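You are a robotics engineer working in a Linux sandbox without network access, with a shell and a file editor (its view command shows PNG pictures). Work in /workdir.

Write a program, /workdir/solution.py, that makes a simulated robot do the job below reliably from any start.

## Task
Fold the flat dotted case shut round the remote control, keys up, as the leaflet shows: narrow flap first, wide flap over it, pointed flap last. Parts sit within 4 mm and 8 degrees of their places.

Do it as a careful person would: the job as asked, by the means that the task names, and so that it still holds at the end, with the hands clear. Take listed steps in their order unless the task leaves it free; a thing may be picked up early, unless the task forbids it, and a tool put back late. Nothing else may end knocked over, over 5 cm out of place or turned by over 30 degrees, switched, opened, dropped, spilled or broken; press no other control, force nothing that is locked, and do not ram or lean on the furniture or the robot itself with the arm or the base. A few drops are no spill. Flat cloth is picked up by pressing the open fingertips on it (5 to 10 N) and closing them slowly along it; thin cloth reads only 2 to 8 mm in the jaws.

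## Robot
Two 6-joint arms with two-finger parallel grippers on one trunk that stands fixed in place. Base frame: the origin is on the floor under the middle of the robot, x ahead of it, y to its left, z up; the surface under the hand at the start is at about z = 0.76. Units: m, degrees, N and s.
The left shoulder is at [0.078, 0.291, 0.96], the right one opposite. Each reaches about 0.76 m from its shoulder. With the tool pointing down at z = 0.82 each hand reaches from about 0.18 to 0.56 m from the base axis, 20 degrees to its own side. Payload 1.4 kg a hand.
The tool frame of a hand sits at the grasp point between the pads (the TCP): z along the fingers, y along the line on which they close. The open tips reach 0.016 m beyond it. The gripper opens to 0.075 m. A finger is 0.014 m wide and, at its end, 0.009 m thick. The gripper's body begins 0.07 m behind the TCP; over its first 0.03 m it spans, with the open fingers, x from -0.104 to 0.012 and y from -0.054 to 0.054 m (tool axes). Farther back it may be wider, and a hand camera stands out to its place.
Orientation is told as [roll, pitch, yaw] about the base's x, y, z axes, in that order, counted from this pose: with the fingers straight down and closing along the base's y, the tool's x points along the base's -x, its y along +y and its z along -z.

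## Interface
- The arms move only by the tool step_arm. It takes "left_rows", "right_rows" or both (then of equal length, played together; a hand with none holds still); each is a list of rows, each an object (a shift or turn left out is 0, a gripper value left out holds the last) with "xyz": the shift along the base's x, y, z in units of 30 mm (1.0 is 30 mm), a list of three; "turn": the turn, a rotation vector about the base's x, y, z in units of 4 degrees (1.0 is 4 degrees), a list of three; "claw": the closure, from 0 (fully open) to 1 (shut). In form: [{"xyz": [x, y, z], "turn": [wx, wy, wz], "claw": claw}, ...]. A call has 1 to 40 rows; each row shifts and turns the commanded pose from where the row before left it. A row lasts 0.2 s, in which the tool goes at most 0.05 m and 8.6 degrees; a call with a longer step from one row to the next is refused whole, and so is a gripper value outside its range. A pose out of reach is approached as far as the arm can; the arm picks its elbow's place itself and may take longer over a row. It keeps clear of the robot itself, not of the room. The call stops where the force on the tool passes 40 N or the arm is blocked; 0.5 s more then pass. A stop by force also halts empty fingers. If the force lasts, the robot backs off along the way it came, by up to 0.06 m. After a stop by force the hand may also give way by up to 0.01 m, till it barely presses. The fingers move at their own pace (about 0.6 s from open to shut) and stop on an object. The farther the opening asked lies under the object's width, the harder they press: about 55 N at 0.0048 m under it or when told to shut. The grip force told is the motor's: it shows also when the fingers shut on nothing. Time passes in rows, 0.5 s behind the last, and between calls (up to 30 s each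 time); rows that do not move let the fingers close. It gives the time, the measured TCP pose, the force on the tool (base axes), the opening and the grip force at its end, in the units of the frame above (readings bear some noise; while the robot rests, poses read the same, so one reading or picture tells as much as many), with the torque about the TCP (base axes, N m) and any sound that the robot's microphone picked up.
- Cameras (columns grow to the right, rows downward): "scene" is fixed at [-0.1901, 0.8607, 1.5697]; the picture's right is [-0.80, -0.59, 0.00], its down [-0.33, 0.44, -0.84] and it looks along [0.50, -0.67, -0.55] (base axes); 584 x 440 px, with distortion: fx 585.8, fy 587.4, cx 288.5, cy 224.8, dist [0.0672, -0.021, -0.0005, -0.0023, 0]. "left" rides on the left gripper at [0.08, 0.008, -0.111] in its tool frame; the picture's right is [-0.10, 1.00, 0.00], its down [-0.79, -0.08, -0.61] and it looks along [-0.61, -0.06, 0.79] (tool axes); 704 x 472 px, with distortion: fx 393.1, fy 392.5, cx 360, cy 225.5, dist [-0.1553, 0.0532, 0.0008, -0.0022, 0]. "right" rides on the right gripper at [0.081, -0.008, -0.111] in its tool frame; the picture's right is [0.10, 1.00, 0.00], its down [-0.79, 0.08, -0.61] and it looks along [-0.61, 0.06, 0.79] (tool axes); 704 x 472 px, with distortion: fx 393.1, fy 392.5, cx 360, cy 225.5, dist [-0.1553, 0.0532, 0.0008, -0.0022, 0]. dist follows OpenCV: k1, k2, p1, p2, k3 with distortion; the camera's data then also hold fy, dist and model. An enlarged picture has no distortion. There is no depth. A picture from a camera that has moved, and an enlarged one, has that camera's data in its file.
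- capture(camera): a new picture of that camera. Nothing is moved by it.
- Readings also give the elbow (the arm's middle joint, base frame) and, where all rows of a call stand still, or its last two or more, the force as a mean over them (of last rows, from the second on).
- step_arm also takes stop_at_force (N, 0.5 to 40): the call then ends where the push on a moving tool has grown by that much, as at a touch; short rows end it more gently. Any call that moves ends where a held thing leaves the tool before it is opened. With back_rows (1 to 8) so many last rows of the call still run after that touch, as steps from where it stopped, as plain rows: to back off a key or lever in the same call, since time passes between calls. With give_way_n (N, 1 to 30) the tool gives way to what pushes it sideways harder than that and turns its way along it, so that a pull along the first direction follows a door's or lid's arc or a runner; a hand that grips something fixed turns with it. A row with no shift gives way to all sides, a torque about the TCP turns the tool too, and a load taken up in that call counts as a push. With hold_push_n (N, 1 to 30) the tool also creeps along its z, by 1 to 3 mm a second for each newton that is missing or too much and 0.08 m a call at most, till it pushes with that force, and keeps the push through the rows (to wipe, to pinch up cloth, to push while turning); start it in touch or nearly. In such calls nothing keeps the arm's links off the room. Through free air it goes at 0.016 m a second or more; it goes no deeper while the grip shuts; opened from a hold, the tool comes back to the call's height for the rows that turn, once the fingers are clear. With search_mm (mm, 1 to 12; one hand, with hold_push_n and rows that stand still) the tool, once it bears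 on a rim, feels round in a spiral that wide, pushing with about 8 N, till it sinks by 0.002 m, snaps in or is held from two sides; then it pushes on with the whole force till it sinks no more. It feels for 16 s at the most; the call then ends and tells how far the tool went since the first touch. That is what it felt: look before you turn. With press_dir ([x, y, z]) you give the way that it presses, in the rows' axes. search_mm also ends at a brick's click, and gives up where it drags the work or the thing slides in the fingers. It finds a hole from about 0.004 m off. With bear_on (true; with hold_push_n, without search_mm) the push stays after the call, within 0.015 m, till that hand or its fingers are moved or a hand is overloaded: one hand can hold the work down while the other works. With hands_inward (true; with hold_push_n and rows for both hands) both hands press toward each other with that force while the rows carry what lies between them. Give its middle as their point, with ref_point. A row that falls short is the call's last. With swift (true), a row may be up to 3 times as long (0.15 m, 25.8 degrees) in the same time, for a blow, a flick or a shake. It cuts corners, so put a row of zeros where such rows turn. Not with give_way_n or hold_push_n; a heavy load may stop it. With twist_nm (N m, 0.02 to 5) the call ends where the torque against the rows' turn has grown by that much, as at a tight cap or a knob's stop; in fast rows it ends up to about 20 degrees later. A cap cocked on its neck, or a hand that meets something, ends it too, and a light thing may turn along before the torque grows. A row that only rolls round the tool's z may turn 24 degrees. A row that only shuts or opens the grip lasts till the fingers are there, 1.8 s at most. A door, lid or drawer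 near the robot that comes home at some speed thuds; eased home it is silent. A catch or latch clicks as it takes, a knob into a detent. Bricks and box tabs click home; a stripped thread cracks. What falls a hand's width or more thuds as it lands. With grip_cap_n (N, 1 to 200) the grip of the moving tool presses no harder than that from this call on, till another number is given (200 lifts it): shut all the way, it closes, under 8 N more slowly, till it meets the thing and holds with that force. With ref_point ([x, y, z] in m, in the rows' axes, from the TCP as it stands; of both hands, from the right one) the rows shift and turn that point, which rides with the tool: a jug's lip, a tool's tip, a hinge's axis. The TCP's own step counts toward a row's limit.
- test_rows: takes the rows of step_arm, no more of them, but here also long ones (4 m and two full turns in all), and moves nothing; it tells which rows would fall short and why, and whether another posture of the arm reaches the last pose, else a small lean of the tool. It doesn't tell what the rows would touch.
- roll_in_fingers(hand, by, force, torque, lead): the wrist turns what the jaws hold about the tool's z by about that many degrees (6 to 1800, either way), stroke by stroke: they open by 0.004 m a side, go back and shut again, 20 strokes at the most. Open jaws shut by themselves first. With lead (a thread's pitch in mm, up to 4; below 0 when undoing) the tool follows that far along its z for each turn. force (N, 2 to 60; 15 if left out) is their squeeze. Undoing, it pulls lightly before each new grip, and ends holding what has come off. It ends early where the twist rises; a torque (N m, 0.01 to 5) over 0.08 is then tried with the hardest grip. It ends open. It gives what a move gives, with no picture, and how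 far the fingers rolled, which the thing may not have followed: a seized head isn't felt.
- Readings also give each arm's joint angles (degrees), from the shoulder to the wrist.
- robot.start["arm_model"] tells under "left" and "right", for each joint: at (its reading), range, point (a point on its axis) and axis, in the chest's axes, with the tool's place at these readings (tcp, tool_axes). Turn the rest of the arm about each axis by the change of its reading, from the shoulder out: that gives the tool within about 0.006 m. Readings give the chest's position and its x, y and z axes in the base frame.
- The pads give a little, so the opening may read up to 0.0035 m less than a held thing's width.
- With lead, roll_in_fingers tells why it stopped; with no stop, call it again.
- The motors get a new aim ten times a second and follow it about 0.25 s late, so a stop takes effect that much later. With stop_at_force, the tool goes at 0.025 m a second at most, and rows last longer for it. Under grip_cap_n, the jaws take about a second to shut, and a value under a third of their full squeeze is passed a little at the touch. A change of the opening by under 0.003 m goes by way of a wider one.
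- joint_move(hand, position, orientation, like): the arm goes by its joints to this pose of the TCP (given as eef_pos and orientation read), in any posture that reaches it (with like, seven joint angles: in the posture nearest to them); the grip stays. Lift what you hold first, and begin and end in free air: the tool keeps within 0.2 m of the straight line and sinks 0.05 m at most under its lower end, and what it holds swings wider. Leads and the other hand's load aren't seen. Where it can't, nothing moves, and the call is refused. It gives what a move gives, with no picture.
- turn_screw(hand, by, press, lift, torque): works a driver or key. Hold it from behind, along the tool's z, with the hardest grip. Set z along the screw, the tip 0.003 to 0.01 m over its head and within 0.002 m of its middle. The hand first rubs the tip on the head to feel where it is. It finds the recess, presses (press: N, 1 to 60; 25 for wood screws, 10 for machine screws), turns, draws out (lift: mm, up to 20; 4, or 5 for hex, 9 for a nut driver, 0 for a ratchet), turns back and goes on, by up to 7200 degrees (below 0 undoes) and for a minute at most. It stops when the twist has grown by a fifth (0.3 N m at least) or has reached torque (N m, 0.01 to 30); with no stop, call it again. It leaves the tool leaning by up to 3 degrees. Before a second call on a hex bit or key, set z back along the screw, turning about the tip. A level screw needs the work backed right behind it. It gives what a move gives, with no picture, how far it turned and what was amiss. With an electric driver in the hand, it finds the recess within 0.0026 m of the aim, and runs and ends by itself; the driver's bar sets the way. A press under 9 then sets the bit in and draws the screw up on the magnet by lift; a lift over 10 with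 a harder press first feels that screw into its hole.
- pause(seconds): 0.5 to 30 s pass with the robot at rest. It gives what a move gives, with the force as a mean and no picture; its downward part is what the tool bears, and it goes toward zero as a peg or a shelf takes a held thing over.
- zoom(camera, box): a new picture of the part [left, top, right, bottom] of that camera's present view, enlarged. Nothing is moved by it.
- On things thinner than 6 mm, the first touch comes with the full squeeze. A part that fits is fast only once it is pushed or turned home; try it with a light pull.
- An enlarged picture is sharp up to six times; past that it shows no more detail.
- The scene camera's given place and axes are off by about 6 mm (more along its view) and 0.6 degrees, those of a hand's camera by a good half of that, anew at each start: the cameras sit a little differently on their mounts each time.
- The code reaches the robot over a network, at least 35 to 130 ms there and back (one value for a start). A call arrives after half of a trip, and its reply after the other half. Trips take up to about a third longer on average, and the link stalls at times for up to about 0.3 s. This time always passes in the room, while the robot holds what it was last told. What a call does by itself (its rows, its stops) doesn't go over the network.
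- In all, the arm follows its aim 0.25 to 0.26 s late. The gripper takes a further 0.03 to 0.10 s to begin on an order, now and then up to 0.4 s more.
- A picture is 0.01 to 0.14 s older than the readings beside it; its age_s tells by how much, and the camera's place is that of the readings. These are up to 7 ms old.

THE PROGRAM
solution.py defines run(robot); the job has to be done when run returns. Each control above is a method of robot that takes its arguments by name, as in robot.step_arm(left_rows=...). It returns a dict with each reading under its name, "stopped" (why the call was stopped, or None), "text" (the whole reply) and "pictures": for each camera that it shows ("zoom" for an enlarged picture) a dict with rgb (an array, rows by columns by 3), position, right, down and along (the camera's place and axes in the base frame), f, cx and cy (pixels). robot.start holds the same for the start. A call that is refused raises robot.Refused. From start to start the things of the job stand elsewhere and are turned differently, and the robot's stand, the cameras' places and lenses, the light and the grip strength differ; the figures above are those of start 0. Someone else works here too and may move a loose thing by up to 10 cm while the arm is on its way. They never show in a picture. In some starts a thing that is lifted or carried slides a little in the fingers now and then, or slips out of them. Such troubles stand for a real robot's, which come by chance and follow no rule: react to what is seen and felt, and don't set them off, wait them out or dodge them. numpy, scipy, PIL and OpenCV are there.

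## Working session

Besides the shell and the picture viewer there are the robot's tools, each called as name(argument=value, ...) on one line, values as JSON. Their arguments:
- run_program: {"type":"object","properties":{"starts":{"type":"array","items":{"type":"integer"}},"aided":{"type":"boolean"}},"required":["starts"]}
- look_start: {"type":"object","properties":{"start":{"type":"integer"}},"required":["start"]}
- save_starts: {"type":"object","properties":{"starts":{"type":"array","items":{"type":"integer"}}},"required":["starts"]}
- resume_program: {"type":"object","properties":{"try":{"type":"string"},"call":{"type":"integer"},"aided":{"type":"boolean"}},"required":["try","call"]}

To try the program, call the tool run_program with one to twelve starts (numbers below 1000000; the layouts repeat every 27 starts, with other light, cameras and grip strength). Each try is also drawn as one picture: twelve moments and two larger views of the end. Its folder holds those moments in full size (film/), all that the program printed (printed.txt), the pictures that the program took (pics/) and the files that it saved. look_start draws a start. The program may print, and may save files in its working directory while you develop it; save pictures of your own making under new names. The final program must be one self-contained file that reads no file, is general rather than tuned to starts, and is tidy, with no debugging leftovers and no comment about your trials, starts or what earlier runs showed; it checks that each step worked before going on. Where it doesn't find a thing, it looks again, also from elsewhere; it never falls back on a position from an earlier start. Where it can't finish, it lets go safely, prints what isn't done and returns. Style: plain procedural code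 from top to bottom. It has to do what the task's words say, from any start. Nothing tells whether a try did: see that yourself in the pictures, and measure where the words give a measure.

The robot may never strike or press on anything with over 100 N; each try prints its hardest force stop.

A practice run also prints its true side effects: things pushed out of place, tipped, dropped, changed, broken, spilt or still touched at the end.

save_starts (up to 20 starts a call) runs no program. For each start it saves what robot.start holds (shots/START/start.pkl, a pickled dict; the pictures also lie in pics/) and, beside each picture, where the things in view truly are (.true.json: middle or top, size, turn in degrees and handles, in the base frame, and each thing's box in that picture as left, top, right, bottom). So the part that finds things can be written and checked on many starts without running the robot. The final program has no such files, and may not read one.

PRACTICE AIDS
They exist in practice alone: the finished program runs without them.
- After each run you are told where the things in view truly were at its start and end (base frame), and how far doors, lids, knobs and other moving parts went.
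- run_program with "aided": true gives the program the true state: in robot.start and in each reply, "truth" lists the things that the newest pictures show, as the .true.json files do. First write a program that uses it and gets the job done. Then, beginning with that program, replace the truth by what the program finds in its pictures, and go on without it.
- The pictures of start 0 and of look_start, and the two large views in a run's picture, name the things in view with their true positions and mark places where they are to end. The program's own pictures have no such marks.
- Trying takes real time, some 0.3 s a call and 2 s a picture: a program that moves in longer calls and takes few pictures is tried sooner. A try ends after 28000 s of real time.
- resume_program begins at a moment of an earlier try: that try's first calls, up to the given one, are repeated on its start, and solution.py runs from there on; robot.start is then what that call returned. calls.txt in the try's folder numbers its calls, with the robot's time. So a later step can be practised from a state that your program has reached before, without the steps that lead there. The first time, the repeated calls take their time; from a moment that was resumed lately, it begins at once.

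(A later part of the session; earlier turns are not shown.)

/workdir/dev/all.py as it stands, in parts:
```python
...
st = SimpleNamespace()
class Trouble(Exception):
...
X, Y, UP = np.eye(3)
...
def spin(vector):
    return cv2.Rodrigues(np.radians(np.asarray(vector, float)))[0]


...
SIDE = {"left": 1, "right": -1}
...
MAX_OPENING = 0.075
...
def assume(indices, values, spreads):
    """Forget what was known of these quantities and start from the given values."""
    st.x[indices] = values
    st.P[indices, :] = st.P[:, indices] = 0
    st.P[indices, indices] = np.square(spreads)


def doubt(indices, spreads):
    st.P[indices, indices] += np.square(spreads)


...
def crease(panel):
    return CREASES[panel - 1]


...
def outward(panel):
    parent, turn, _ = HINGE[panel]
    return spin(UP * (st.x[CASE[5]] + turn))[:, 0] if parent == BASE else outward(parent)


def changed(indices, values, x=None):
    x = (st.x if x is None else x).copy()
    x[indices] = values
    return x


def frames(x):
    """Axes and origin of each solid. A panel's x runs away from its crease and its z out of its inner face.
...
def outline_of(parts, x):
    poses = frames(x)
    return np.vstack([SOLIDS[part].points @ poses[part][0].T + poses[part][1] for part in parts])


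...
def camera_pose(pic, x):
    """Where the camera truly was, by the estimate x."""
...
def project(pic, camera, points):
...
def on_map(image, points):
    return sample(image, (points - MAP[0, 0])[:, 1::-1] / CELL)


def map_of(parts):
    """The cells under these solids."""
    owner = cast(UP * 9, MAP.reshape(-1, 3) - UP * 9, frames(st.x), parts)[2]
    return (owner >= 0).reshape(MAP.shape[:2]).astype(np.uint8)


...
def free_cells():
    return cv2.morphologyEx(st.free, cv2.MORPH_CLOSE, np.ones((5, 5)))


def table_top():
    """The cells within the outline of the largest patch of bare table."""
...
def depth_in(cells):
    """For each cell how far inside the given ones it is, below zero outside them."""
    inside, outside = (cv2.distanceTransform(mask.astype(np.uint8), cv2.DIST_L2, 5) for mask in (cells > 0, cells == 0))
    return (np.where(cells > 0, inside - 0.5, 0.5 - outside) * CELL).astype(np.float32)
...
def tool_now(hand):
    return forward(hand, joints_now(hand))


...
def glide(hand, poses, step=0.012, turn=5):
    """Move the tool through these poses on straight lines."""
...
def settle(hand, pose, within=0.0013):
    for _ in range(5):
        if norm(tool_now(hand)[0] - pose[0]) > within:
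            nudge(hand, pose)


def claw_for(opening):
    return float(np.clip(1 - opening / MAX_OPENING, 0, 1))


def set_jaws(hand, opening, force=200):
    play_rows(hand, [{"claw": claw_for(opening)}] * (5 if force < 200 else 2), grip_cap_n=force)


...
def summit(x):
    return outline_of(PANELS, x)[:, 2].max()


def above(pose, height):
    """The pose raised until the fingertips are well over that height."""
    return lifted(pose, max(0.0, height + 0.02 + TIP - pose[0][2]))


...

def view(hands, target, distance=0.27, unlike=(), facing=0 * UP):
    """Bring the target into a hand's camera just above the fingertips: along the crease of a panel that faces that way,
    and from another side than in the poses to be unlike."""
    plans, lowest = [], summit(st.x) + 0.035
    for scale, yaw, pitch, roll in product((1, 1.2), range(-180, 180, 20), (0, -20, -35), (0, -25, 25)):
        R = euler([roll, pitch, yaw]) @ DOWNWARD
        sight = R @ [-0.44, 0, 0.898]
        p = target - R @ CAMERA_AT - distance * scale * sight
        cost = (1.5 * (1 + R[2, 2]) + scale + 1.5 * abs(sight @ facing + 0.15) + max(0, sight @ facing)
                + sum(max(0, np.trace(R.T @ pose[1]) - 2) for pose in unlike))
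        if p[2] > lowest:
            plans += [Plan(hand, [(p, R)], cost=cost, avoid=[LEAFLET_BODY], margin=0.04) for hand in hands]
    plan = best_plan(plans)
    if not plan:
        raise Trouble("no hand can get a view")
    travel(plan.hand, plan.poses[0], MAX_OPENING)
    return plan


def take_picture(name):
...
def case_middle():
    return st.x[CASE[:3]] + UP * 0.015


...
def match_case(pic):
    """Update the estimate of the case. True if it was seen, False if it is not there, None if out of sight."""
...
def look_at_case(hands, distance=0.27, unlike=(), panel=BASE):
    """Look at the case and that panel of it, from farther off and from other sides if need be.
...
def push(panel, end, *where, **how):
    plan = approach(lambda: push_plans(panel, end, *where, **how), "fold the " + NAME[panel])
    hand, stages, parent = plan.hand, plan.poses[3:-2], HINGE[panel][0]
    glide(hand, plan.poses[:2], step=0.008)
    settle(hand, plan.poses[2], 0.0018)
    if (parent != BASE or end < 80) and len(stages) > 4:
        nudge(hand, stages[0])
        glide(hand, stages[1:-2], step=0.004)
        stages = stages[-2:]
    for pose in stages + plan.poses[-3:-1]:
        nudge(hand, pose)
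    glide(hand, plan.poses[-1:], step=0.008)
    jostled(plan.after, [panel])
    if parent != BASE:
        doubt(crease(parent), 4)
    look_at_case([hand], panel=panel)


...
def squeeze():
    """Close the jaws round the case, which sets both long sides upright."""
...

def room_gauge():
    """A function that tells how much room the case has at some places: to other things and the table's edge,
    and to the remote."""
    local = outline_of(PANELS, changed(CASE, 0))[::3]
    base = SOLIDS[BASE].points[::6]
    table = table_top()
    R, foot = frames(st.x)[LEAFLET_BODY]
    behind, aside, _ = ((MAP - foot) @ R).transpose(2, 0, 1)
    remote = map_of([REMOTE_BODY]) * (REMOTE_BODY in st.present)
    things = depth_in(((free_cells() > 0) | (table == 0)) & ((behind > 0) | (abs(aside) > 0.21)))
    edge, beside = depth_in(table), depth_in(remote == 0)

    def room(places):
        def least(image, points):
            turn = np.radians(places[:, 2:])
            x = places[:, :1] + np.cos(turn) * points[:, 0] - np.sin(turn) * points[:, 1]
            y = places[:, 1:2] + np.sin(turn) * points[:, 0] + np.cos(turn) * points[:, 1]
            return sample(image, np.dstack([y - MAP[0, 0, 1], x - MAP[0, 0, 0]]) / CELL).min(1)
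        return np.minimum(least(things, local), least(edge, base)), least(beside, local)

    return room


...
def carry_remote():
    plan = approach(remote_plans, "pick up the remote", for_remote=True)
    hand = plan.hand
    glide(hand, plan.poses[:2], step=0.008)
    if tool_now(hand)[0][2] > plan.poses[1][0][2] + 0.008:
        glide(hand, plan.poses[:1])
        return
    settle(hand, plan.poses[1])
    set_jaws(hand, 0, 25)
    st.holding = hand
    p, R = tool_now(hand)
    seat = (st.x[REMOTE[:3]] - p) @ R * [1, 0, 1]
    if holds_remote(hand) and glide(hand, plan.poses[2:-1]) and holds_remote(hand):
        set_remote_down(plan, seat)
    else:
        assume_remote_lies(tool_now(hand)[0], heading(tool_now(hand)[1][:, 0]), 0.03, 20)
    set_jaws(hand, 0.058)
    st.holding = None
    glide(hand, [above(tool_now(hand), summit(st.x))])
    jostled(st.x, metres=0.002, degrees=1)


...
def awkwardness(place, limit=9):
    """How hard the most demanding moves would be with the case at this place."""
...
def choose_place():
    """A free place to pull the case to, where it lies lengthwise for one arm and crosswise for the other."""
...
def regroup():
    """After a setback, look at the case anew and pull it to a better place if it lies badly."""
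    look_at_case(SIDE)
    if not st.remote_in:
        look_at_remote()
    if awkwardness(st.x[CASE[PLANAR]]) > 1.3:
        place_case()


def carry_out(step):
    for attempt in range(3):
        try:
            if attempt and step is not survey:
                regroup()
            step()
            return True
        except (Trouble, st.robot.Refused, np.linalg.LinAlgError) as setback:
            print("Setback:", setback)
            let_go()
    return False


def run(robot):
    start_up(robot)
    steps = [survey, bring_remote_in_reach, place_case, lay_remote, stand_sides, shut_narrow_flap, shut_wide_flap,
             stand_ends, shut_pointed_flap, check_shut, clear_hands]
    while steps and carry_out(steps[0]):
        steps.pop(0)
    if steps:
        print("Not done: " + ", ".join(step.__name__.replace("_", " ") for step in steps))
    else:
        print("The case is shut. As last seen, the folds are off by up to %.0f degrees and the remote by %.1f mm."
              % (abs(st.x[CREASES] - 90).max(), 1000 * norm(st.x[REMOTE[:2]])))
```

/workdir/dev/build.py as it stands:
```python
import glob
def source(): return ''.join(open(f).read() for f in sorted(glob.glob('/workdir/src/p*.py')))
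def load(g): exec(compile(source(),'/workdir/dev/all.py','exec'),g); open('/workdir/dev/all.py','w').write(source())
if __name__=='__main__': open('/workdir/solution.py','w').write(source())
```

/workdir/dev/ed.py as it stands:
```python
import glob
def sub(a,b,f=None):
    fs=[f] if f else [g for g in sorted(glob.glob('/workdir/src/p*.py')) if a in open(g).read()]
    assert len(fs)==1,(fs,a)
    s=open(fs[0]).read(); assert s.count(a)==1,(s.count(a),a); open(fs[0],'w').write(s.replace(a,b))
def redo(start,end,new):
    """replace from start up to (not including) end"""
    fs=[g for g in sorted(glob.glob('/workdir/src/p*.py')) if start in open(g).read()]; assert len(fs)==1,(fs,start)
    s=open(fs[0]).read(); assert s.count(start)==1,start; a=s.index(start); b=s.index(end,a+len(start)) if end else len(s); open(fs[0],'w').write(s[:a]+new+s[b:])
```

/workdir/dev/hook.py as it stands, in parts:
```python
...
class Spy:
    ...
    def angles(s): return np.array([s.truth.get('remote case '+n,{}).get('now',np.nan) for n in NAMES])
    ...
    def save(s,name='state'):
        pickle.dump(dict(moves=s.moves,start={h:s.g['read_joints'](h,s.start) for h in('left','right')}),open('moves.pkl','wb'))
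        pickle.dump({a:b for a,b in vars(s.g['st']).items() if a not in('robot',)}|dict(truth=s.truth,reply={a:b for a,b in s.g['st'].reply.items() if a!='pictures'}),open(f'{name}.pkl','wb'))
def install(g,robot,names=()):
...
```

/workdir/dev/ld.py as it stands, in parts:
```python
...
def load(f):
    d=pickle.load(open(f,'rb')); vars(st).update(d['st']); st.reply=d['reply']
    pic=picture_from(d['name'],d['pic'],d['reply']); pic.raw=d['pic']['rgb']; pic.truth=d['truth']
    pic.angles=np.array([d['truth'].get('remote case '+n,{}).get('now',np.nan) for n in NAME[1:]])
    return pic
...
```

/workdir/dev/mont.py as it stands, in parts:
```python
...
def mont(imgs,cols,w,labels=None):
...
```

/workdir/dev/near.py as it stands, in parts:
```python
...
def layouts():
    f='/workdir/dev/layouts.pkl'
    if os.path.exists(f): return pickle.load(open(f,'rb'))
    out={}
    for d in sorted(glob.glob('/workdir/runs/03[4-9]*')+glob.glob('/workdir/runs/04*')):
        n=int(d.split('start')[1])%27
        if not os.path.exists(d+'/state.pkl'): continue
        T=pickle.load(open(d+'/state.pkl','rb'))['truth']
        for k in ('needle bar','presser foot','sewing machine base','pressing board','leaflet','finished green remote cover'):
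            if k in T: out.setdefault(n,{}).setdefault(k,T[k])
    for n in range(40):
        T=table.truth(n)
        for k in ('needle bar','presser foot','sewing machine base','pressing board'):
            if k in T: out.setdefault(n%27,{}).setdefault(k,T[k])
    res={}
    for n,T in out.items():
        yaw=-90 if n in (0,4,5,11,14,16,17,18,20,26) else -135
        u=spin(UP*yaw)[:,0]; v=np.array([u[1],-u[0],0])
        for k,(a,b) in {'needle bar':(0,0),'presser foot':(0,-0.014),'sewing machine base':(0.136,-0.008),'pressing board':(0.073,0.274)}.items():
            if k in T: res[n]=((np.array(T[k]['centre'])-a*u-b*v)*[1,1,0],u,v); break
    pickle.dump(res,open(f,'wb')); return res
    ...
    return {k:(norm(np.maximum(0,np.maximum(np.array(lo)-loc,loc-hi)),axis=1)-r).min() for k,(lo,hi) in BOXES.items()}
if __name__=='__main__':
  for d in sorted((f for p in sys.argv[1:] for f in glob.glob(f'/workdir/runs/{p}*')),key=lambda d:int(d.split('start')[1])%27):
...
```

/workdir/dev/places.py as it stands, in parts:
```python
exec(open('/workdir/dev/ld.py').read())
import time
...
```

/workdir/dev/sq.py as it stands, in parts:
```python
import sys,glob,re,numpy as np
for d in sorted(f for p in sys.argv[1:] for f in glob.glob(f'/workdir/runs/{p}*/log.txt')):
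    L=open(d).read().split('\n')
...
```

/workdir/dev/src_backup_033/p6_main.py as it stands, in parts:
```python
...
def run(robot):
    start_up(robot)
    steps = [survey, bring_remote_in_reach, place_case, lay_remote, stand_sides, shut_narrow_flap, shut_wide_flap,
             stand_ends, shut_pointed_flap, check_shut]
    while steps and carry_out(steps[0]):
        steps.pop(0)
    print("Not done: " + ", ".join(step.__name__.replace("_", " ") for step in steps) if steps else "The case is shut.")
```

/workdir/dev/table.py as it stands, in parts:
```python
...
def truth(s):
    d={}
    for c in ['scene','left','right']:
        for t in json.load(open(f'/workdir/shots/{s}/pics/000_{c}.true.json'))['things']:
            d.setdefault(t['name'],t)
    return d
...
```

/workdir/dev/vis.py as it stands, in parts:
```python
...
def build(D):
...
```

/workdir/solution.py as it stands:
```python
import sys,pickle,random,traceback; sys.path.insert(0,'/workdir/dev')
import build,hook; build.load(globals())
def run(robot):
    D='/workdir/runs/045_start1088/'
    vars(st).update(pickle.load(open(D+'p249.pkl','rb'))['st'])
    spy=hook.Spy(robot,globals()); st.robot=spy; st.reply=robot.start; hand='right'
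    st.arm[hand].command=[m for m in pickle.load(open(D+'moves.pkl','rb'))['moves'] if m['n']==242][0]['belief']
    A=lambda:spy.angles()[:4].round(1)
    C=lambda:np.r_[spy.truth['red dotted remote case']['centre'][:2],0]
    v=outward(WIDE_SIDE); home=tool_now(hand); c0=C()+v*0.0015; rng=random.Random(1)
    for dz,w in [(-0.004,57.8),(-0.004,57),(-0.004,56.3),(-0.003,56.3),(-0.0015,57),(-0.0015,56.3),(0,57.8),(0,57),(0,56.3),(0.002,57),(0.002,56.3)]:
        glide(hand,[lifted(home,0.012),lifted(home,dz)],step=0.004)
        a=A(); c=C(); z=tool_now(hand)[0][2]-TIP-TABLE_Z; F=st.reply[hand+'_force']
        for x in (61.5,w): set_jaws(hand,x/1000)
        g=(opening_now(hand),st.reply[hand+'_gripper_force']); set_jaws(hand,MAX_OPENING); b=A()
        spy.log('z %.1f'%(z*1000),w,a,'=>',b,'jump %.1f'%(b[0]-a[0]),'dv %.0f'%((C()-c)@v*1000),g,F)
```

View /tmp/m.png

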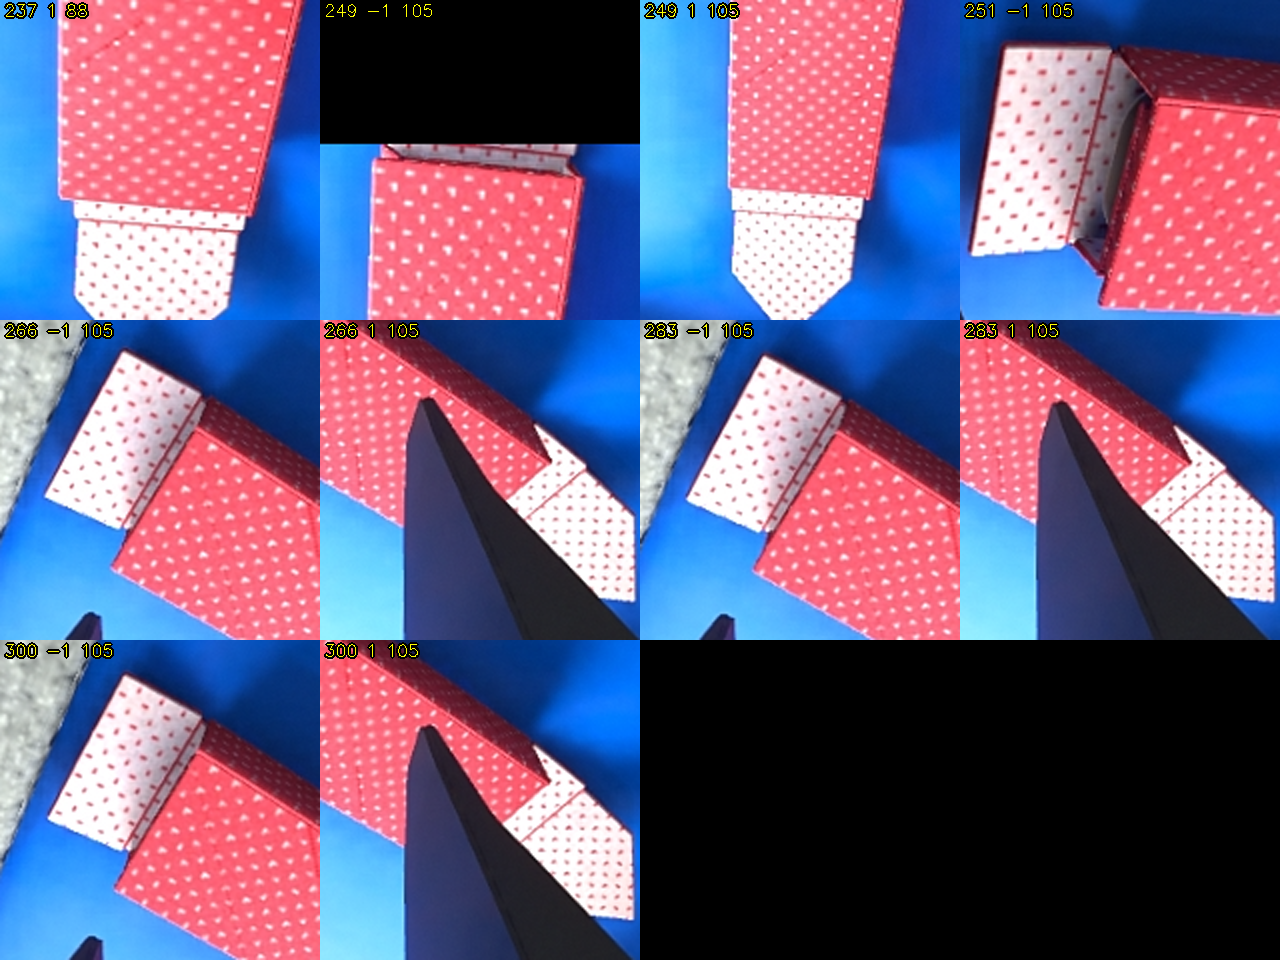

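```bash
cd /workdir; cat > dev/room.py <<'E'
exec(open('/workdir/dev/ld.py').read())
import re,time
def at_choice(d):
    L=open(d+'/log.txt').read(); n=int(re.search(r'#(\d+) t\d+ > choose_place',L).group(1))
    fs=sorted(glob.glob(d+'/p*.pkl')); f=next(f for f in fs if int(f[-7:-4])>n)
    pic=load(f); g=re.search(r'> drag \[(.*)\]',L)
    return pic,np.array(g.group(1).split(),float) if g else None
def finger_room(place):
    x=changed(CASE[PLANAR],place); P=frames(x); things=depth_in((free_cells()>0)|(table_top()==0))
    return np.array([on_map(things,(P[k][1]+P[k][0][:,0]*LENGTH[k])[None])[0] for k in (SHORT_END,POINTED_FLAP,NARROW_FLAP,WIDE_FLAP)])*1000
if __name__=='__main__':
  for d in sorted((f for p in sys.argv[2:] for f in glob.glob(f'/workdir/runs/{p}*')),key=lambda d:int(d.split('start')[1])%27):
    try: pic,old=at_choice(d)
    except Exception as e: print(d,e); continue
    if old is None: continue
    out=f"{d[14:]} L{int(d.split('start')[1])%27} old {(old*[1000,1000,1]).round()} {finger_room(old).round()} a{awkwardness(old):.2f}"
    if sys.argv[1]=='new':
        t=time.time(); p=choose_place(); out+=f" new {(p*[1000,1000,1]).round()} {finger_room(p).round()} a{awkwardness(p):.2f} {time.time()-t:.0f}s" if norm(p-old)>0.002 else ' same'
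    print(re.sub(r'\.(?=[ \]])','',re.sub(' +',' ',out)),flush=True)
E
python3 dev/room.py old 041 042 043 045; nproc
```

```text
041_start137 L2 old [346 -16 -61] [ 22 111 109 136] a0.65
041_start142 L7 old [458 32 220] [150 137 260 91] a0.51
041_start143 L8 old [434 9 142] [152 198 207 65] a0.50
045_start1088 L8 old [383 -13 42] [ 9 195 130 149] a0.42
041_start145 L10 old [435 110 217] [172 135 276 97] a0.65
041_start147 L12 old [408 132 220] [167 179 298 113] a0.87
042_start123 L15 old [412 48 214] [159 285 261 83] a0.99
042_start124 L16 old [367 -21 56] [221 57 178 254] a0.50
042_start125 L17 old [ 360 -116 45] [236 76 123 273] a0.77
042_start126 L18 old [438 46 212] [ 55 300 204 140] a1.20
042_start127 L19 old [432 33 222] [158 193 254 70] a0.53
042_start128 L20 old [404 43 133] [131 153 66 229] a0.64
043_start129 L21 old [458 32 220] [142 157 228 96] a0.50
041_start157 L22 old [380 71 36] [120 179 203 278] a0.58
043_start130 L22 old [386 44 47] [ 95 188 175 220] a0.40
043_start131 L23 old [458 32 220] [168 247 274 86] a0.50
043_start132 L24 old [383 -13 42] [256 156 109 284] a0.72
043_start133 L25 old [364 -59 52] [295 217 152 326] a0.55
043_start134 L26 old [431 54 224] [ 67 264 215 91] a1.10
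2
```

```bash
cd /workdir; cat > dev/room2.py <<'E'
exec(open('/workdir/dev/room.py').read().split("if __name__")[0])
ims=[];labs=[]
for d in sorted((f for p in sys.argv[1:] for f in glob.glob(f'/workdir/runs/{p}*')),key=lambda d:int(d.split('start')[1])%27):
    try: pic,old=at_choice(d)
    except Exception: continue
    if old is None: continue
    im=np.zeros(MAP.shape[:2]+(3,),np.uint8); im[table_top()>0]=(90,90,90); im[free_cells()>0]=(160,60,0)
    st.x=changed(CASE[PLANAR],old); im[map_of(PANELS)>0]=(150,150,255); im[map_of([LEAFLET_BODY])>0]=(255,255,255)
    im=cv2.resize(im,None,fx=3,fy=3,interpolation=cv2.INTER_NEAREST); b=pic.truth.get('pressing board')
    if b:
        P=np.array(b['centre'])+np.array([(1,1,0),(1,-1,0),(-1,-1,0),(-1,1,0)])*np.array(b['size'])/2@spin(UP*b['yaw']).T
        cv2.polylines(im,[(((P-MAP[0,0])[:,1::-1]/CELL+0.5)*3).astype(np.int32)],True,(0,255,255))
    ims.append(im[::-1,::-1]); labs.append(d.split('start')[1]+' L%d'%(int(d.split('start')[1])%27))
cv2.imwrite('/tmp/m.png',mont(ims,5,288,labs))
E
python3 dev/room2.py 041 042 043 045
```

```text
(no output)
```

View /tmp/m.png

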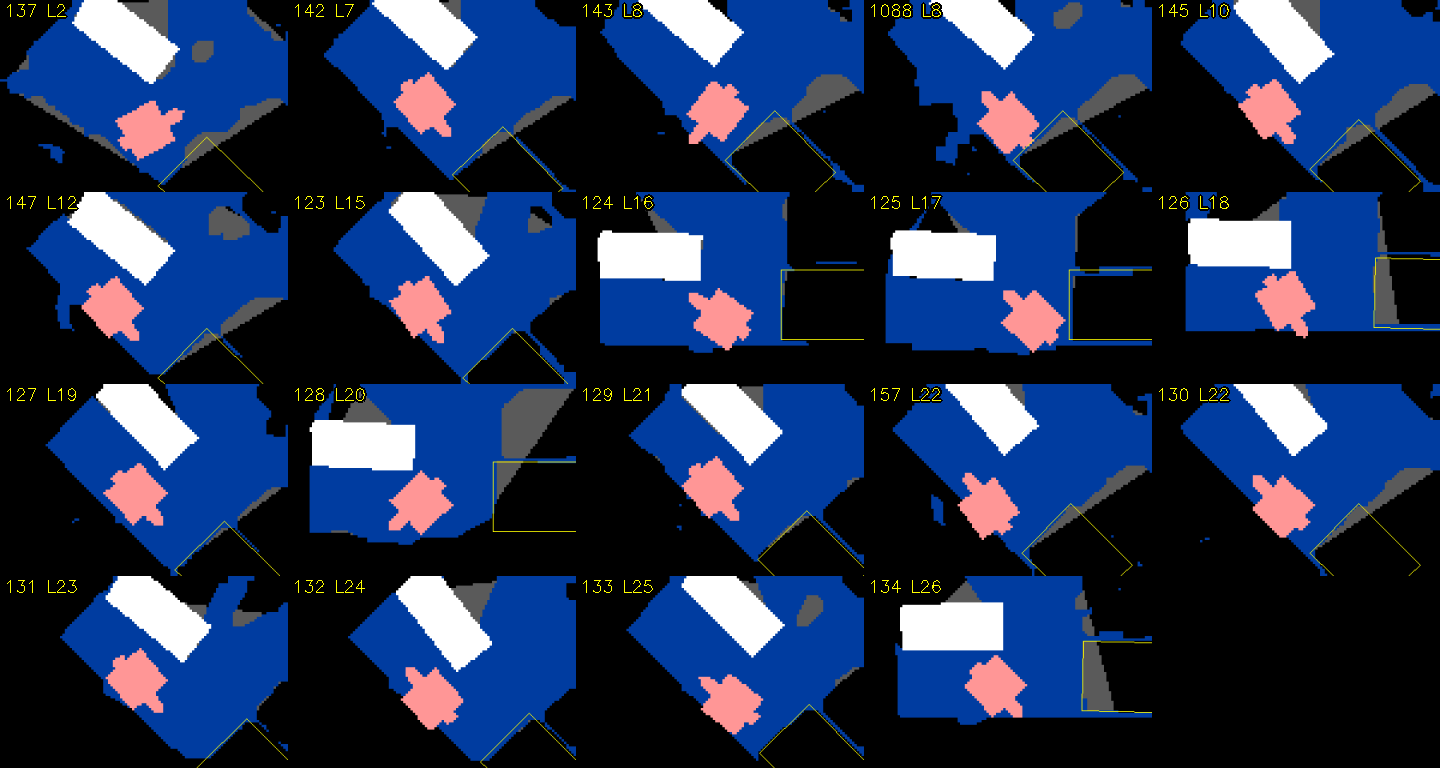

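```bash
cd /workdir; python3 - <<'E'
import glob,re,numpy as np
z=[]
for f in glob.glob('runs/04[0-3]*/log.txt')+glob.glob('runs/03[89]*/log.txt'):
    L=open(f).read().split('\n')
    for i,l in enumerate(L):
        if 'plan fold' in l:
            m=next(m for m in L[i:] if '~miss' in m); z.append(float(m.split('[')[1].strip(' ]').split()[2]))
print(len(z),np.percentile(z,[0,1,50,90,99,100]).round(1),np.sort(z)[-5:])
E
python3 - <<'E'
import sys; sys.path.insert(0,'/workdir/dev')
from ed import *
redo('def room_gauge():','    def room(places):','''def room_gauge():
    """A function that tells how much room the case has at some places: to the table's edge and, with the fingers that
    go round it, to other things; and to the remote. On the right, whatever is not bare table counts as a thing."""
    local, base = outline_of(PANELS, changed(CASE, 0))[::3], SOLIDS[BASE].points[::6]
    solids, table = frames(changed(CASE, 0)), table_top()
    fingers = [solids[panel][1] + solids[panel][0][:, 0] * (LENGTH[panel] + 0.025)
               for panel in (NARROW_FLAP, WIDE_FLAP, SHORT_END, POINTED_FLAP)]
    R, foot = frames(st.x)[LEAFLET_BODY]
    behind, aside, _ = ((MAP - foot) @ R).transpose(2, 0, 1)
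    remote = map_of([REMOTE_BODY]) * (REMOTE_BODY in st.present and not st.remote_in)
    empty = (free_cells() > 0) | (table == 0) & (MAP[..., 1] > -0.1)
    things = depth_in(empty & ((behind > 0) | (abs(aside) > 0.21)))
    edge, beside = depth_in(table), depth_in(remote == 0)

''')
sub('np.minimum(least(things, local), least(edge, base))','np.minimum(least(things, np.r_[local, fingers]), least(edge, base))')
sub('''    glide(hand, plan.poses[:2], step=0.008)
    settle(hand, plan.poses[2], 0.0018)
''','''    glide(hand, plan.poses[:2], step=0.008)
    if held_up(hand, plan.poses[1]):
        st.free[norm((MAP - plan.poses[1][0])[..., :2], axis=2) < 0.03] = 0
        raise Trouble("something lies in the way of the fingers at the " + NAME[panel])
    settle(hand, plan.poses[2], 0.0018)
''')
sub('''    if tool_now(hand)[0][2] > plan.poses[1][0][2] + 0.008:
''','''    if held_up(hand, plan.poses[1]):
''')
sub('''def claw_for(opening):''','''def held_up(hand, pose):
    return tool_now(hand)[0][2] > pose[0][2] + 0.0075


def claw_for(opening):''')
sub('''    if awkwardness(st.x[CASE[PLANAR]]) > 1.3:
''','''    if awkwardness(st.x[CASE[PLANAR]]) > 1.3 or room_gauge()(st.x[None, CASE[PLANAR]])[0] < 0:
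''')
sub('''             stand_ends, shut_pointed_flap, check_shut, clear_hands]
    while steps and carry_out(steps[0]):
        steps.pop(0)
''','''             stand_ends, shut_pointed_flap, check_shut]
    while steps and carry_out(steps[0]):
        steps.pop(0)
    if not carry_out(clear_hands):
        steps.append(clear_hands)
''')
sub('if attempt and step is not survey:','if attempt and step not in (survey, clear_hands):')
E
python3 dev/room.py new 041 042 043 045
```

```text
442 [-5.6 -3.1 -0.6  0.6  1.9  2.9] [1.9454 2.0451 2.0513 2.0559 2.8582]
041_start137 L2 old [346 -16 -61] [ 22 111 109 136] a0.65 new [347 -36 -63] [ 38 99 99 129] a0.65 47s
041_start142 L7 old [458 32 220] [150 137 260 91] a0.51 same
041_start143 L8 old [434 9 142] [152 198 207 65] a0.50 same
045_start1088 L8 old [383 -13 42] [ 9 195 130 149] a0.42 new [434 9 142] [152 200 204 79] a0.50 8s
041_start145 L10 old [435 110 217] [172 135 276 97] a0.65 same
041_start147 L12 old [408 132 220] [167 179 298 113] a0.87 same
042_start123 L15 old [412 48 214] [159 285 261 83] a0.99 same
042_start124 L16 old [367 -21 56] [221 57 178 254] a0.50 same
042_start125 L17 old [ 360 -116 45] [236 76 123 273] a0.77 new [ 409 -111 141] [ 88 281 128 172] a0.51 22s
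042_start126 L18 old [438 46 212] [ 55 300 204 140] a1.20 new [430 76 225] [ 80 292 228 117] a0.71 42s
042_start127 L19 old [432 33 222] [158 193 254 70] a0.53 same
042_start128 L20 old [404 43 133] [131 153 66 229] a0.64 same
043_start129 L21 old [458 32 220] [142 157 228 96] a0.50 same
041_start157 L22 old [380 71 36] [120 179 203 278] a0.58 same
043_start130 L22 old [386 44 47] [ 95 188 175 220] a0.40 same
043_start131 L23 old [458 32 220] [168 247 274 86] a0.50 same
043_start132 L24 old [383 -13 42] [256 156 109 284] a0.72 same
043_start133 L25 old [364 -59 52] [295 217 152 326] a0.55 same
043_start134 L26 old [431 54 224] [ 67 264 215 91] a1.10 same
```

```bash
cd /workdir; python3 - <<'E'
import sys; sys.path.insert(0,'/workdir/dev')
from ed import *
sub('pose[0][2] + 0.0075','pose[0][2] + 0.006')
redo('def view(hands','    plans, lowest','''def view(hands, target, distance=0.27, unlike=(), facing=0 * UP, slant=0.15):
    """Bring the target into a hand's camera just above the fingertips, from another side than in the poses to be unlike.
    Where it faces some way, the line of sight slants against that way by so much."""
''')
sub('abs(sight @ facing + 0.15)','abs(sight @ facing + slant)')
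E
cat > dev/exp_head.py <<'E'
import sys,pickle,random,traceback; sys.path.insert(0,'/workdir/dev')
import build,hook; build.load(globals())
def resume(robot,D,pic,call):
    D='/workdir/runs/'+D+'/'
    vars(st).update(pickle.load(open(D+'p%03d.pkl'%pic,'rb'))['st'])
    spy=hook.install(globals(),robot,['look_at_remote','rake','drag','carry_remote','push','carry','squeeze','choose_place']); spy.verbose=1
    st.robot=spy; st.reply=robot.start
    for m in pickle.load(open(D+'moves.pkl','rb'))['moves']:
        if m['n']<=call: st.arm[m['hand']].command=m['belief']
    return spy
E
(cat dev/exp_head.py; cat <<'E'
def run(robot):
    spy=resume(robot,'045_start1088',249,242); hand='right'
    def views():
        for end in (SHORT_END,HEAD_END):
            for twist in (10,45):
                facing=outward(end)*np.cos(np.radians(twist))+outward(WIDE_SIDE)*np.sin(np.radians(twist))
                try:
                    plan=view(SIDE,case_middle()+0.08*outward(end),0.24,(),facing,0.7); pic=take_picture(plan.hand); match_case(pic)
                    spy.log('VIEW',spy.n,end,twist,plan.hand,plan.cost)
                except Trouble as e: spy.log(e)
    try:
        for w in (0.0615,0.0578,MAX_OPENING): set_jaws(hand,w)
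        glide(hand,[above(tool_now(hand),summit(st.x))]); look_at_case([hand]); views()
        push(NARROW_SIDE,104,0.009,bite=0,leans=(35,25)); assume(crease(np.array([NARROW_SIDE,NARROW_FLAP])),[90,92],[2,4]); views()
        for k in range(2):
            push(WIDE_FLAP,183,0.018,bite=0.003,last=0.003,slide=-0.008)
            squeeze()
        views()
    except Exception: spy.log(traceback.format_exc())
    spy.save()
E
) > solution.py
```

```text
(no output)
```

resume_program(try="045_start1088", call=242, aided=true)

```text
start 1088: the program ran to its end; ended at 945 s after 123 calls; force stops 0; side effects: none; picture: runs/049_start1088/film.png
truly, at the start (base frame, m): red dotted remote case middle [0.533, 0.126, 0.762], turned -171.0 degrees; remote control middle [0.547, -0.155, 0.769], turned 61.0 degrees; yellow striped lining middle [0.202, -0.264, 0.78]; pressing board middle [0.202, -0.258, 0.768], turned -135.0 degrees; remote case pointed flap middle [0.389, 0.104, 0.78], turned to 14.0 degrees (shut 90.0, open 0.0); remote case head end middle [0.426, 0.11, 0.765], turned to 13.5 degrees (shut 90.0, open 0.0); needle bar middle [0.429, -0.415, 0.955], slid to 0.0 (shut -0.001, open 0.028); remote case wide flap middle [0.544, 0.049, 0.78], turned to 13.9 degrees (shut 90.0, open 0.0); foot pressure screw middle [0.441, -0.426, 1.018], turned to 120.0 degrees (shut 0.0, open 240.0); presser foot middle [0.44, -0.425, 0.896], slid to 0.0022 (shut 0.0, open 0.011); red dotted remote cover middle [0.467, -0.395, 0.831]; remote case wide side middle [0.539, 0.086, 0.765], turned to 12.7 degrees (shut 90.0, open 0.0); thread tension nut middle [0.482, -0.424, 0.912], turned to 120.0 degrees (shut 0.0, open 240.0); remote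 case narrow side middle [0.527, 0.164, 0.764], turned to 13.1 degrees (shut 90.0, open 0.0); remote case narrow flap middle [0.522, 0.195, 0.777], turned to 13.9 degrees (shut 90.0, open 0.0); sewing machine middle [0.329, -0.538, 0.913], turned to -0.0 degrees (shut 0.0, open 48.0)
truly, at the end (base frame, m): red dotted remote case middle [0.398, -0.016, 0.762], turned 41.0 degrees; remote control middle [0.395, -0.02, 0.772], turned 131.0 degrees; remote case pointed flap middle [0.508, 0.081, 0.776], turned to 12.5 degrees (shut 90.0, open 0.0); remote case head end middle [0.479, 0.056, 0.764], turned to 9.6 degrees (shut 90.0, open 0.0); remote case wide flap middle [0.398, -0.016, 0.789], turned to 89.8 degrees (shut 90.0, open 0.0); remote case wide side middle [0.38, 0.005, 0.775], turned to 90.7 degrees (shut 90.0, open 0.0); remote case narrow flap middle [0.4, -0.018, 0.785], turned to 86.8 degrees (shut 90.0, open 0.0); remote case narrow side middle [0.415, -0.035, 0.773], turned to 94.1 degrees (shut 90.0, open 0.0); foot pressure screw middle [0.441, -0.426, 1.018], turned to 120.0 degrees (shut 0.0, open 240.0); red thread spool middle [0.276, -0.573, 1.033], turned -135.0 degrees; remote case short end middle [0.317, -0.086, 0.765], turned to 13.6 degrees (shut 90.0, open 0.0); needle bar middle [0.429, -0.415, 0.955], slid to 0.0 (shut -0.001, open 0.028); stitch length lever middle [0.232, -0.544, 0.908], slid to 0.027 (shut 0.0, open 0.041); sewing machine middle [0.329, -0.538, 0.913], turned to -0.0 degrees (shut 0.0, open 48.0); presser foot middle [0.44, -0.425, 0.896], slid to 0.0022 (shut 0.0, open 0.011); thread tension nut middle [0.482, -0.424, 0.912], turned to 120.0 degrees (shut 0.0, open 240.0)
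truly, parts that move: remote case pointed flap turns from 90 (shut) to 0 (open) degrees: 14 at the start, 12.5 to 14 on the way, 12.5 at the end; remote case head end turns from 90 (shut) to 0 (open) degrees: 13.5 at the start, 9.6 to 13.5 on the way, 9.6 at the end; needle bar slides from -1 (shut) to 28 (open) mm: 0 at the start, 0 to 0 on the way, 0 at the end; remote case wide flap turns from 90 (shut) to 0 (open) degrees: 13.9 at the start, 13.9 to 91.7 on the way, 89.8 at the end; foot pressure screw turns from 0 (shut) to 240 (open) degrees: 120 at the start, 120 to 120 on the way, 120 at the end; presser foot slides from 0 (shut) to 11 (open) mm: 2.2 at the start, 2.2 to 2.2 on the way, 2.2 at the end; remote case wide side turns from 90 (shut) to 0 (open) degrees: 12.7 at the start, 12.7 to 105 on the way, 90.7 at the end; thread tension nut turns from 0 (shut) to 240 (open) degrees: 120 at the start, 120 to 120 on the way, 120 at the end
```

```bash
cd /workdir; dev/C 049 | cut -c1-140
```

```text
/workdir/runs/049_start1088
  #1 r 2 T 88 91 96 85 14 10 13 c 394,-12,41 r 0,0,0,0,tNone F [-1.  0.  1.] w 62.0
  #2 r 2 T 105 78 90 91 14 10 13 c 395,-13,42 r 0,0,0,0,tNone F [-2. -1.  0.] w 57.8
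#6 case r True 0.85 n83 mis 0.04 f2 E 90 92 90 100 14 10 12 c 385,-20,41 r -0.4,-1.4,3.0,-0.1 | T 105 78 90 91 14 10 13 c 395,-13,42 r -5,0,
#8 case r True 0.78 n73 mis 0.08 f6 E 90 92 89 99 14 10 12 c 384,-21,41 r -0.4,-1.4,3.0,-0.1
VIEW 8 5 10 right 1.3421568419302266
#10 case r True 0.75 n47 mis 0.04 f2 E 90 92 89 99 14 10 12 c 384,-21,41 r -0.4,-1.4,3.0,-0.1
VIEW 10 5 45 right 1.5461245157185426
#15 case l True 0.87 n83 mis 0.05 f6 E 97 86 92 90 14 11 14 c 384,-22,40 r -0.4,-1.4,3.0,-0.1
VIEW 15 6 10 left 1.385522477325556
#17 case l True 0.84 n80 mis 0.05 f2 E 97 86 91 90 14 11 14 c 385,-21,40 r -0.4,-1.4,3.0,-0.1
VIEW 17 6 45 left 1.1194810764652396
#17 t97 > push narrow side 104 0.009
#23 case r True 0.99 n89 mis 0.02 f2 E 98 85 89 95 9 11 12 c 384,-23,40 r -0.4,-1.4,3.0,-0.1
   plan fold the narrow side: right ease 1.00 cost 0.17 q [20. 56. 73. 60. 67. 68.]
#37 case r True 0.96 n87 mis 0.04 f3 E 90 85 89 94 10 10 12 c 383,-20,41 r -0.4,-1.4,3.0,-0.1
#39 case r True 0.85 n78 mis 0.07 f6 E 90 93 88 94 14 10 12 c 383,-21,40 r -0.4,-1.4,3.0,-0.1
VIEW 39 5 10 right 1.3425100426642054
#41 case r True 0.78 n43 mis 0.05 f3 E 90 92 88 92 14 10 12 c 383,-21,40 r -0.4,-1.4,3.0,-0.1
VIEW 41 5 45 right 1.5463985647002683
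#46 case l True 0.77 n72 mis 0.05 f2 E 90 93 88 92 14 11 13 c 384,-22,40 r -0.4,-1.4,3.0,-0.1
VIEW 46 6 10 left 1.3873121606313896
#48 case l True 0.78 n73 mis 0.05 f2 E 90 93 88 92 14 11 13 c 384,-22,40 r -0.4,-1.4,3.0,-0.1
VIEW 48 6 45 left 1.1186865637930112
#48 t229 > push wide flap 183 0.018
#50 case l True 1.00 n29 mis 0.03 f2 E 90 93 88 92 14 11 13 c 384,-23,40 r -0.4,-1.4,3.0,-0.1
   plan fold the wide flap: left ease 1.00 cost 0.00 q [ 50.  39.  90.  41.  90. -89.]
  #54 l 2 T 105 78 90 92 14 10 13 c 395,-13,42 r -5,0,4,0 F [-0. -1.  1.] w 0.0
  #55 l 2 T 101 78 93 88 14 10 13 c 395,-13,42 r -5,0,4,0 F [-0. -1.  4.] w 0.0
  #56 l 2 T 90 91 103 76 14 10 13 c 395,-13,42 r -5,-1,4,0 F [-0.  0.  2.] w 0.0
  #57 l 2 T 88 93 105 74 14 10 13 c 395,-14,42 r -4,-2,4,0 F [-0.  1.  4.] w 0.0
  #58 l 2 T 88 94 105 75 14 10 13 c 395,-14,42 r -4,-2,4,0 F [0. 0. 0.] w 0.0
#61 case l True 0.91 n75 mis 0.03 f7 E 90 93 103 75 14 10 13 c 384,-21,40 r -0.4,-1.4,3.0,-0.1
#61 t280 > squeeze
#63 case l True 0.85 n33 mis 0.03 f1 E 89 93 105 74 14 10 13 c 384,-22,40 r -0.4,-1.4,3.0,-0.1
   plan squeeze the sides: left ease 1.00 cost 0.01 q [ 50.  49.  73.  57.  90. -89.]
  #70 l 2 T 89 94 103 76 14 10 13 c 395,-13,42 r -4,-2,4,0 F [0. 1. 1.] w 66.2
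  #71 l 2 T 91 93 100 80 14 10 13 c 395,-13,42 r -5,-1,4,0 F [0. 1. 2.] w 61.0
  #72 l 2 T 93 90 91 90 14 10 13 c 396,-14,42 r -5,-1,4,0 F [ 1. -0.  1.] w 57.9
#76 case l True 0.96 n79 mis 0.03 f2 E 90 92 90 90 14 10 13 c 385,-22,41 r -0.4,-1.4,3.0,-0.1
#76 t325 > push wide flap 183 0.018
#78 case l True 0.57 n16 mis 0.03 f6 E 90 92 90 90 14 10 13 c 386,-23,41 r -0.4,-1.4,3.0,-0.1
   plan fold the wide flap: left ease 1.00 cost 0.00 q [ 50.  39.  89.  42.  90. -89.]
  #86 l 2 T 87 93 97 84 14 10 13 c 396,-14,42 r -4,-2,4,0 F [ 1. -1.  4.] w 0.0
  #87 l 2 T 78 102 104 76 14 10 13 c 396,-14,42 r -4,-2,4,0 F [-1. -0.  2.] w 0.0
  #88 l 2 T 77 103 105 75 14 10 13 c 396,-14,42 r -5,-2,4,0 F [-0. -1.  2.] w 0.0
  #89 l 2 T 77 103 105 75 14 10 13 c 396,-14,42 r -4,-2,4,0 F [-1.  0. -1.] w 0.0
#92 case l True 0.86 n71 mis 0.03 f3 E 89 92 104 76 14 10 13 c 385,-22,41 r -0.4,-1.4,3.0,-0.1
#92 t378 > squeeze
#94 case l True 0.82 n32 mis 0.03 f1 E 89 92 105 75 14 10 13 c 385,-23,41 r -0.4,-1.4,3.0,-0.1
   plan squeeze the sides: left ease 1.00 cost 0.00 q [ 50.  50.  73.  58.  90. -89.]
  #103 l 2 T 94 87 91 90 14 10 12 c 398,-16,41 r -5,-1,4,0 F [-1.  0.  0.] w 61.4
#108 case l True 0.98 n80 mis 0.02 f2 E 89 91 91 90 14 9 13 c 386,-24,41 r -0.4,-1.4,3.0,-0.1
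#114 case r True 0.88 n81 mis 0.06 f2 E 89 91 89 92 14 9 13 c 385,-24,40 r -0.4,-1.4,3.0,-0.1
VIEW 114 5 10 right 1.323739812628017
#116 case r True 0.91 n61 mis 0.04 f2 E 90 89 94 90 14 9 13 c 386,-25,40 r -0.4,-1.4,3.0,-0.1
VIEW 116 5 45 right 1.5487742365970272
#121 case l True 0.87 n82 mis 0.04 f2 E 94 87 93 89 14 9 14 c 386,-25,40 r -0.4,-1.4,3.0,-0.1
VIEW 121 6 10 left 1.3925043495170173
#123 case l True 0.87 n82 mis 0.04 f1 E 94 87 93 89 14 9 14 c 386,-25,40 r -0.4,-1.4,3.0,-0.1
VIEW 123 6 45 left 1.1190904574129144
```

```bash
cd /workdir; cat > /tmp/v.py <<'E'
exec(open('/workdir/dev/ld.py').read())
ims=[];labs=[]
for n in [8,10,15,17,39,41,46,48,114,116,121,123]:
    pic=load(f'/workdir/runs/049_start1088/p{n:03d}.pkl')
    out=[]
    assume(crease(NARROW_SIDE),95,8); assume(crease(NARROW_FLAP),87,8); doubt(crease(np.array([WIDE_SIDE,WIDE_FLAP])),3)
    for a in (90,102):
        r=fit(pic,PANELS,changed(crease(np.array([NARROW_SIDE,NARROW_FLAP])),[a,183-a]))
        out.append(f'{r.x[6]:.0f}±{np.sqrt(r.P[6,6]):.1f} n{r.met[1]:.0f}/{r.seen[1]:.0f} ws{r.x[8]:.0f}')
    print(n,pic.angles[:4],out)
    cam=camera_pose(pic,r.x); e=-1 if n in (8,10,39,41,114,116) else 1
    p=r.x[:3]+outward(HEAD_END)*0.09*e+UP*0.012; u,v=project(pic,cam,p[None])[0].astype(int)
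    im=cv2.copyMakeBorder(pic.raw[...,::-1],60,60,60,60,0)[v:v+120,u:u+120]; ims.append(im); labs.append(f'{n} {pic.angles[0]:.0f}')
cv2.imwrite('/tmp/m.png',mont(ims,4,300,labs))
E
python3 /tmp/v.py
```

```text
8 [105.   77.5  89.7  91. ] ['97±4.7 n18/20 ws87', '95±5.2 n15/22 ws87']
10 [105.   77.5  89.7  91. ] ['87±0.9 n23/26 ws90', '103±2.2 n4/6 ws90']
15 [105.   77.5  89.7  91. ] ['82±1.3 n3/7 ws89', '103±2.0 n5/7 ws88']
17 [105.   77.5  89.7  91. ] ['103±2.1 n6/7 ws91', '103±2.1 n6/7 ws91']
39 [105.   77.5  89.7  91. ] ['96±4.8 n12/19 ws87', '95±5.2 n10/18 ws87']
41 [105.   77.5  89.7  91. ] ['103±2.3 n5/6 ws90', '103±2.3 n5/6 ws89']
46 [105.   77.5  89.7  91. ] ['100±1.9 n1/6 ws88', '100±1.9 n2/6 ws88']
48 [105.   77.5  89.7  91. ] ['101±1.8 n3/6 ws88', '102±1.7 n6/7 ws88']
114 [94.1 86.8 90.7 89.8] ['93±5.1 n13/17 ws89', '94±2.0 n15/16 ws88']
116 [94.1 86.8 90.7 89.8] ['94±2.4 n4/4 ws89', '94±2.4 n4/4 ws89']
121 [94.1 86.8 90.7 89.8] ['94±2.3 n3/4 ws94', '94±2.3 n3/4 ws94']
123 [94.1 86.8 90.7 89.8] ['94±2.3 n3/4 ws93', '94±2.3 n3/4 ws93']
```

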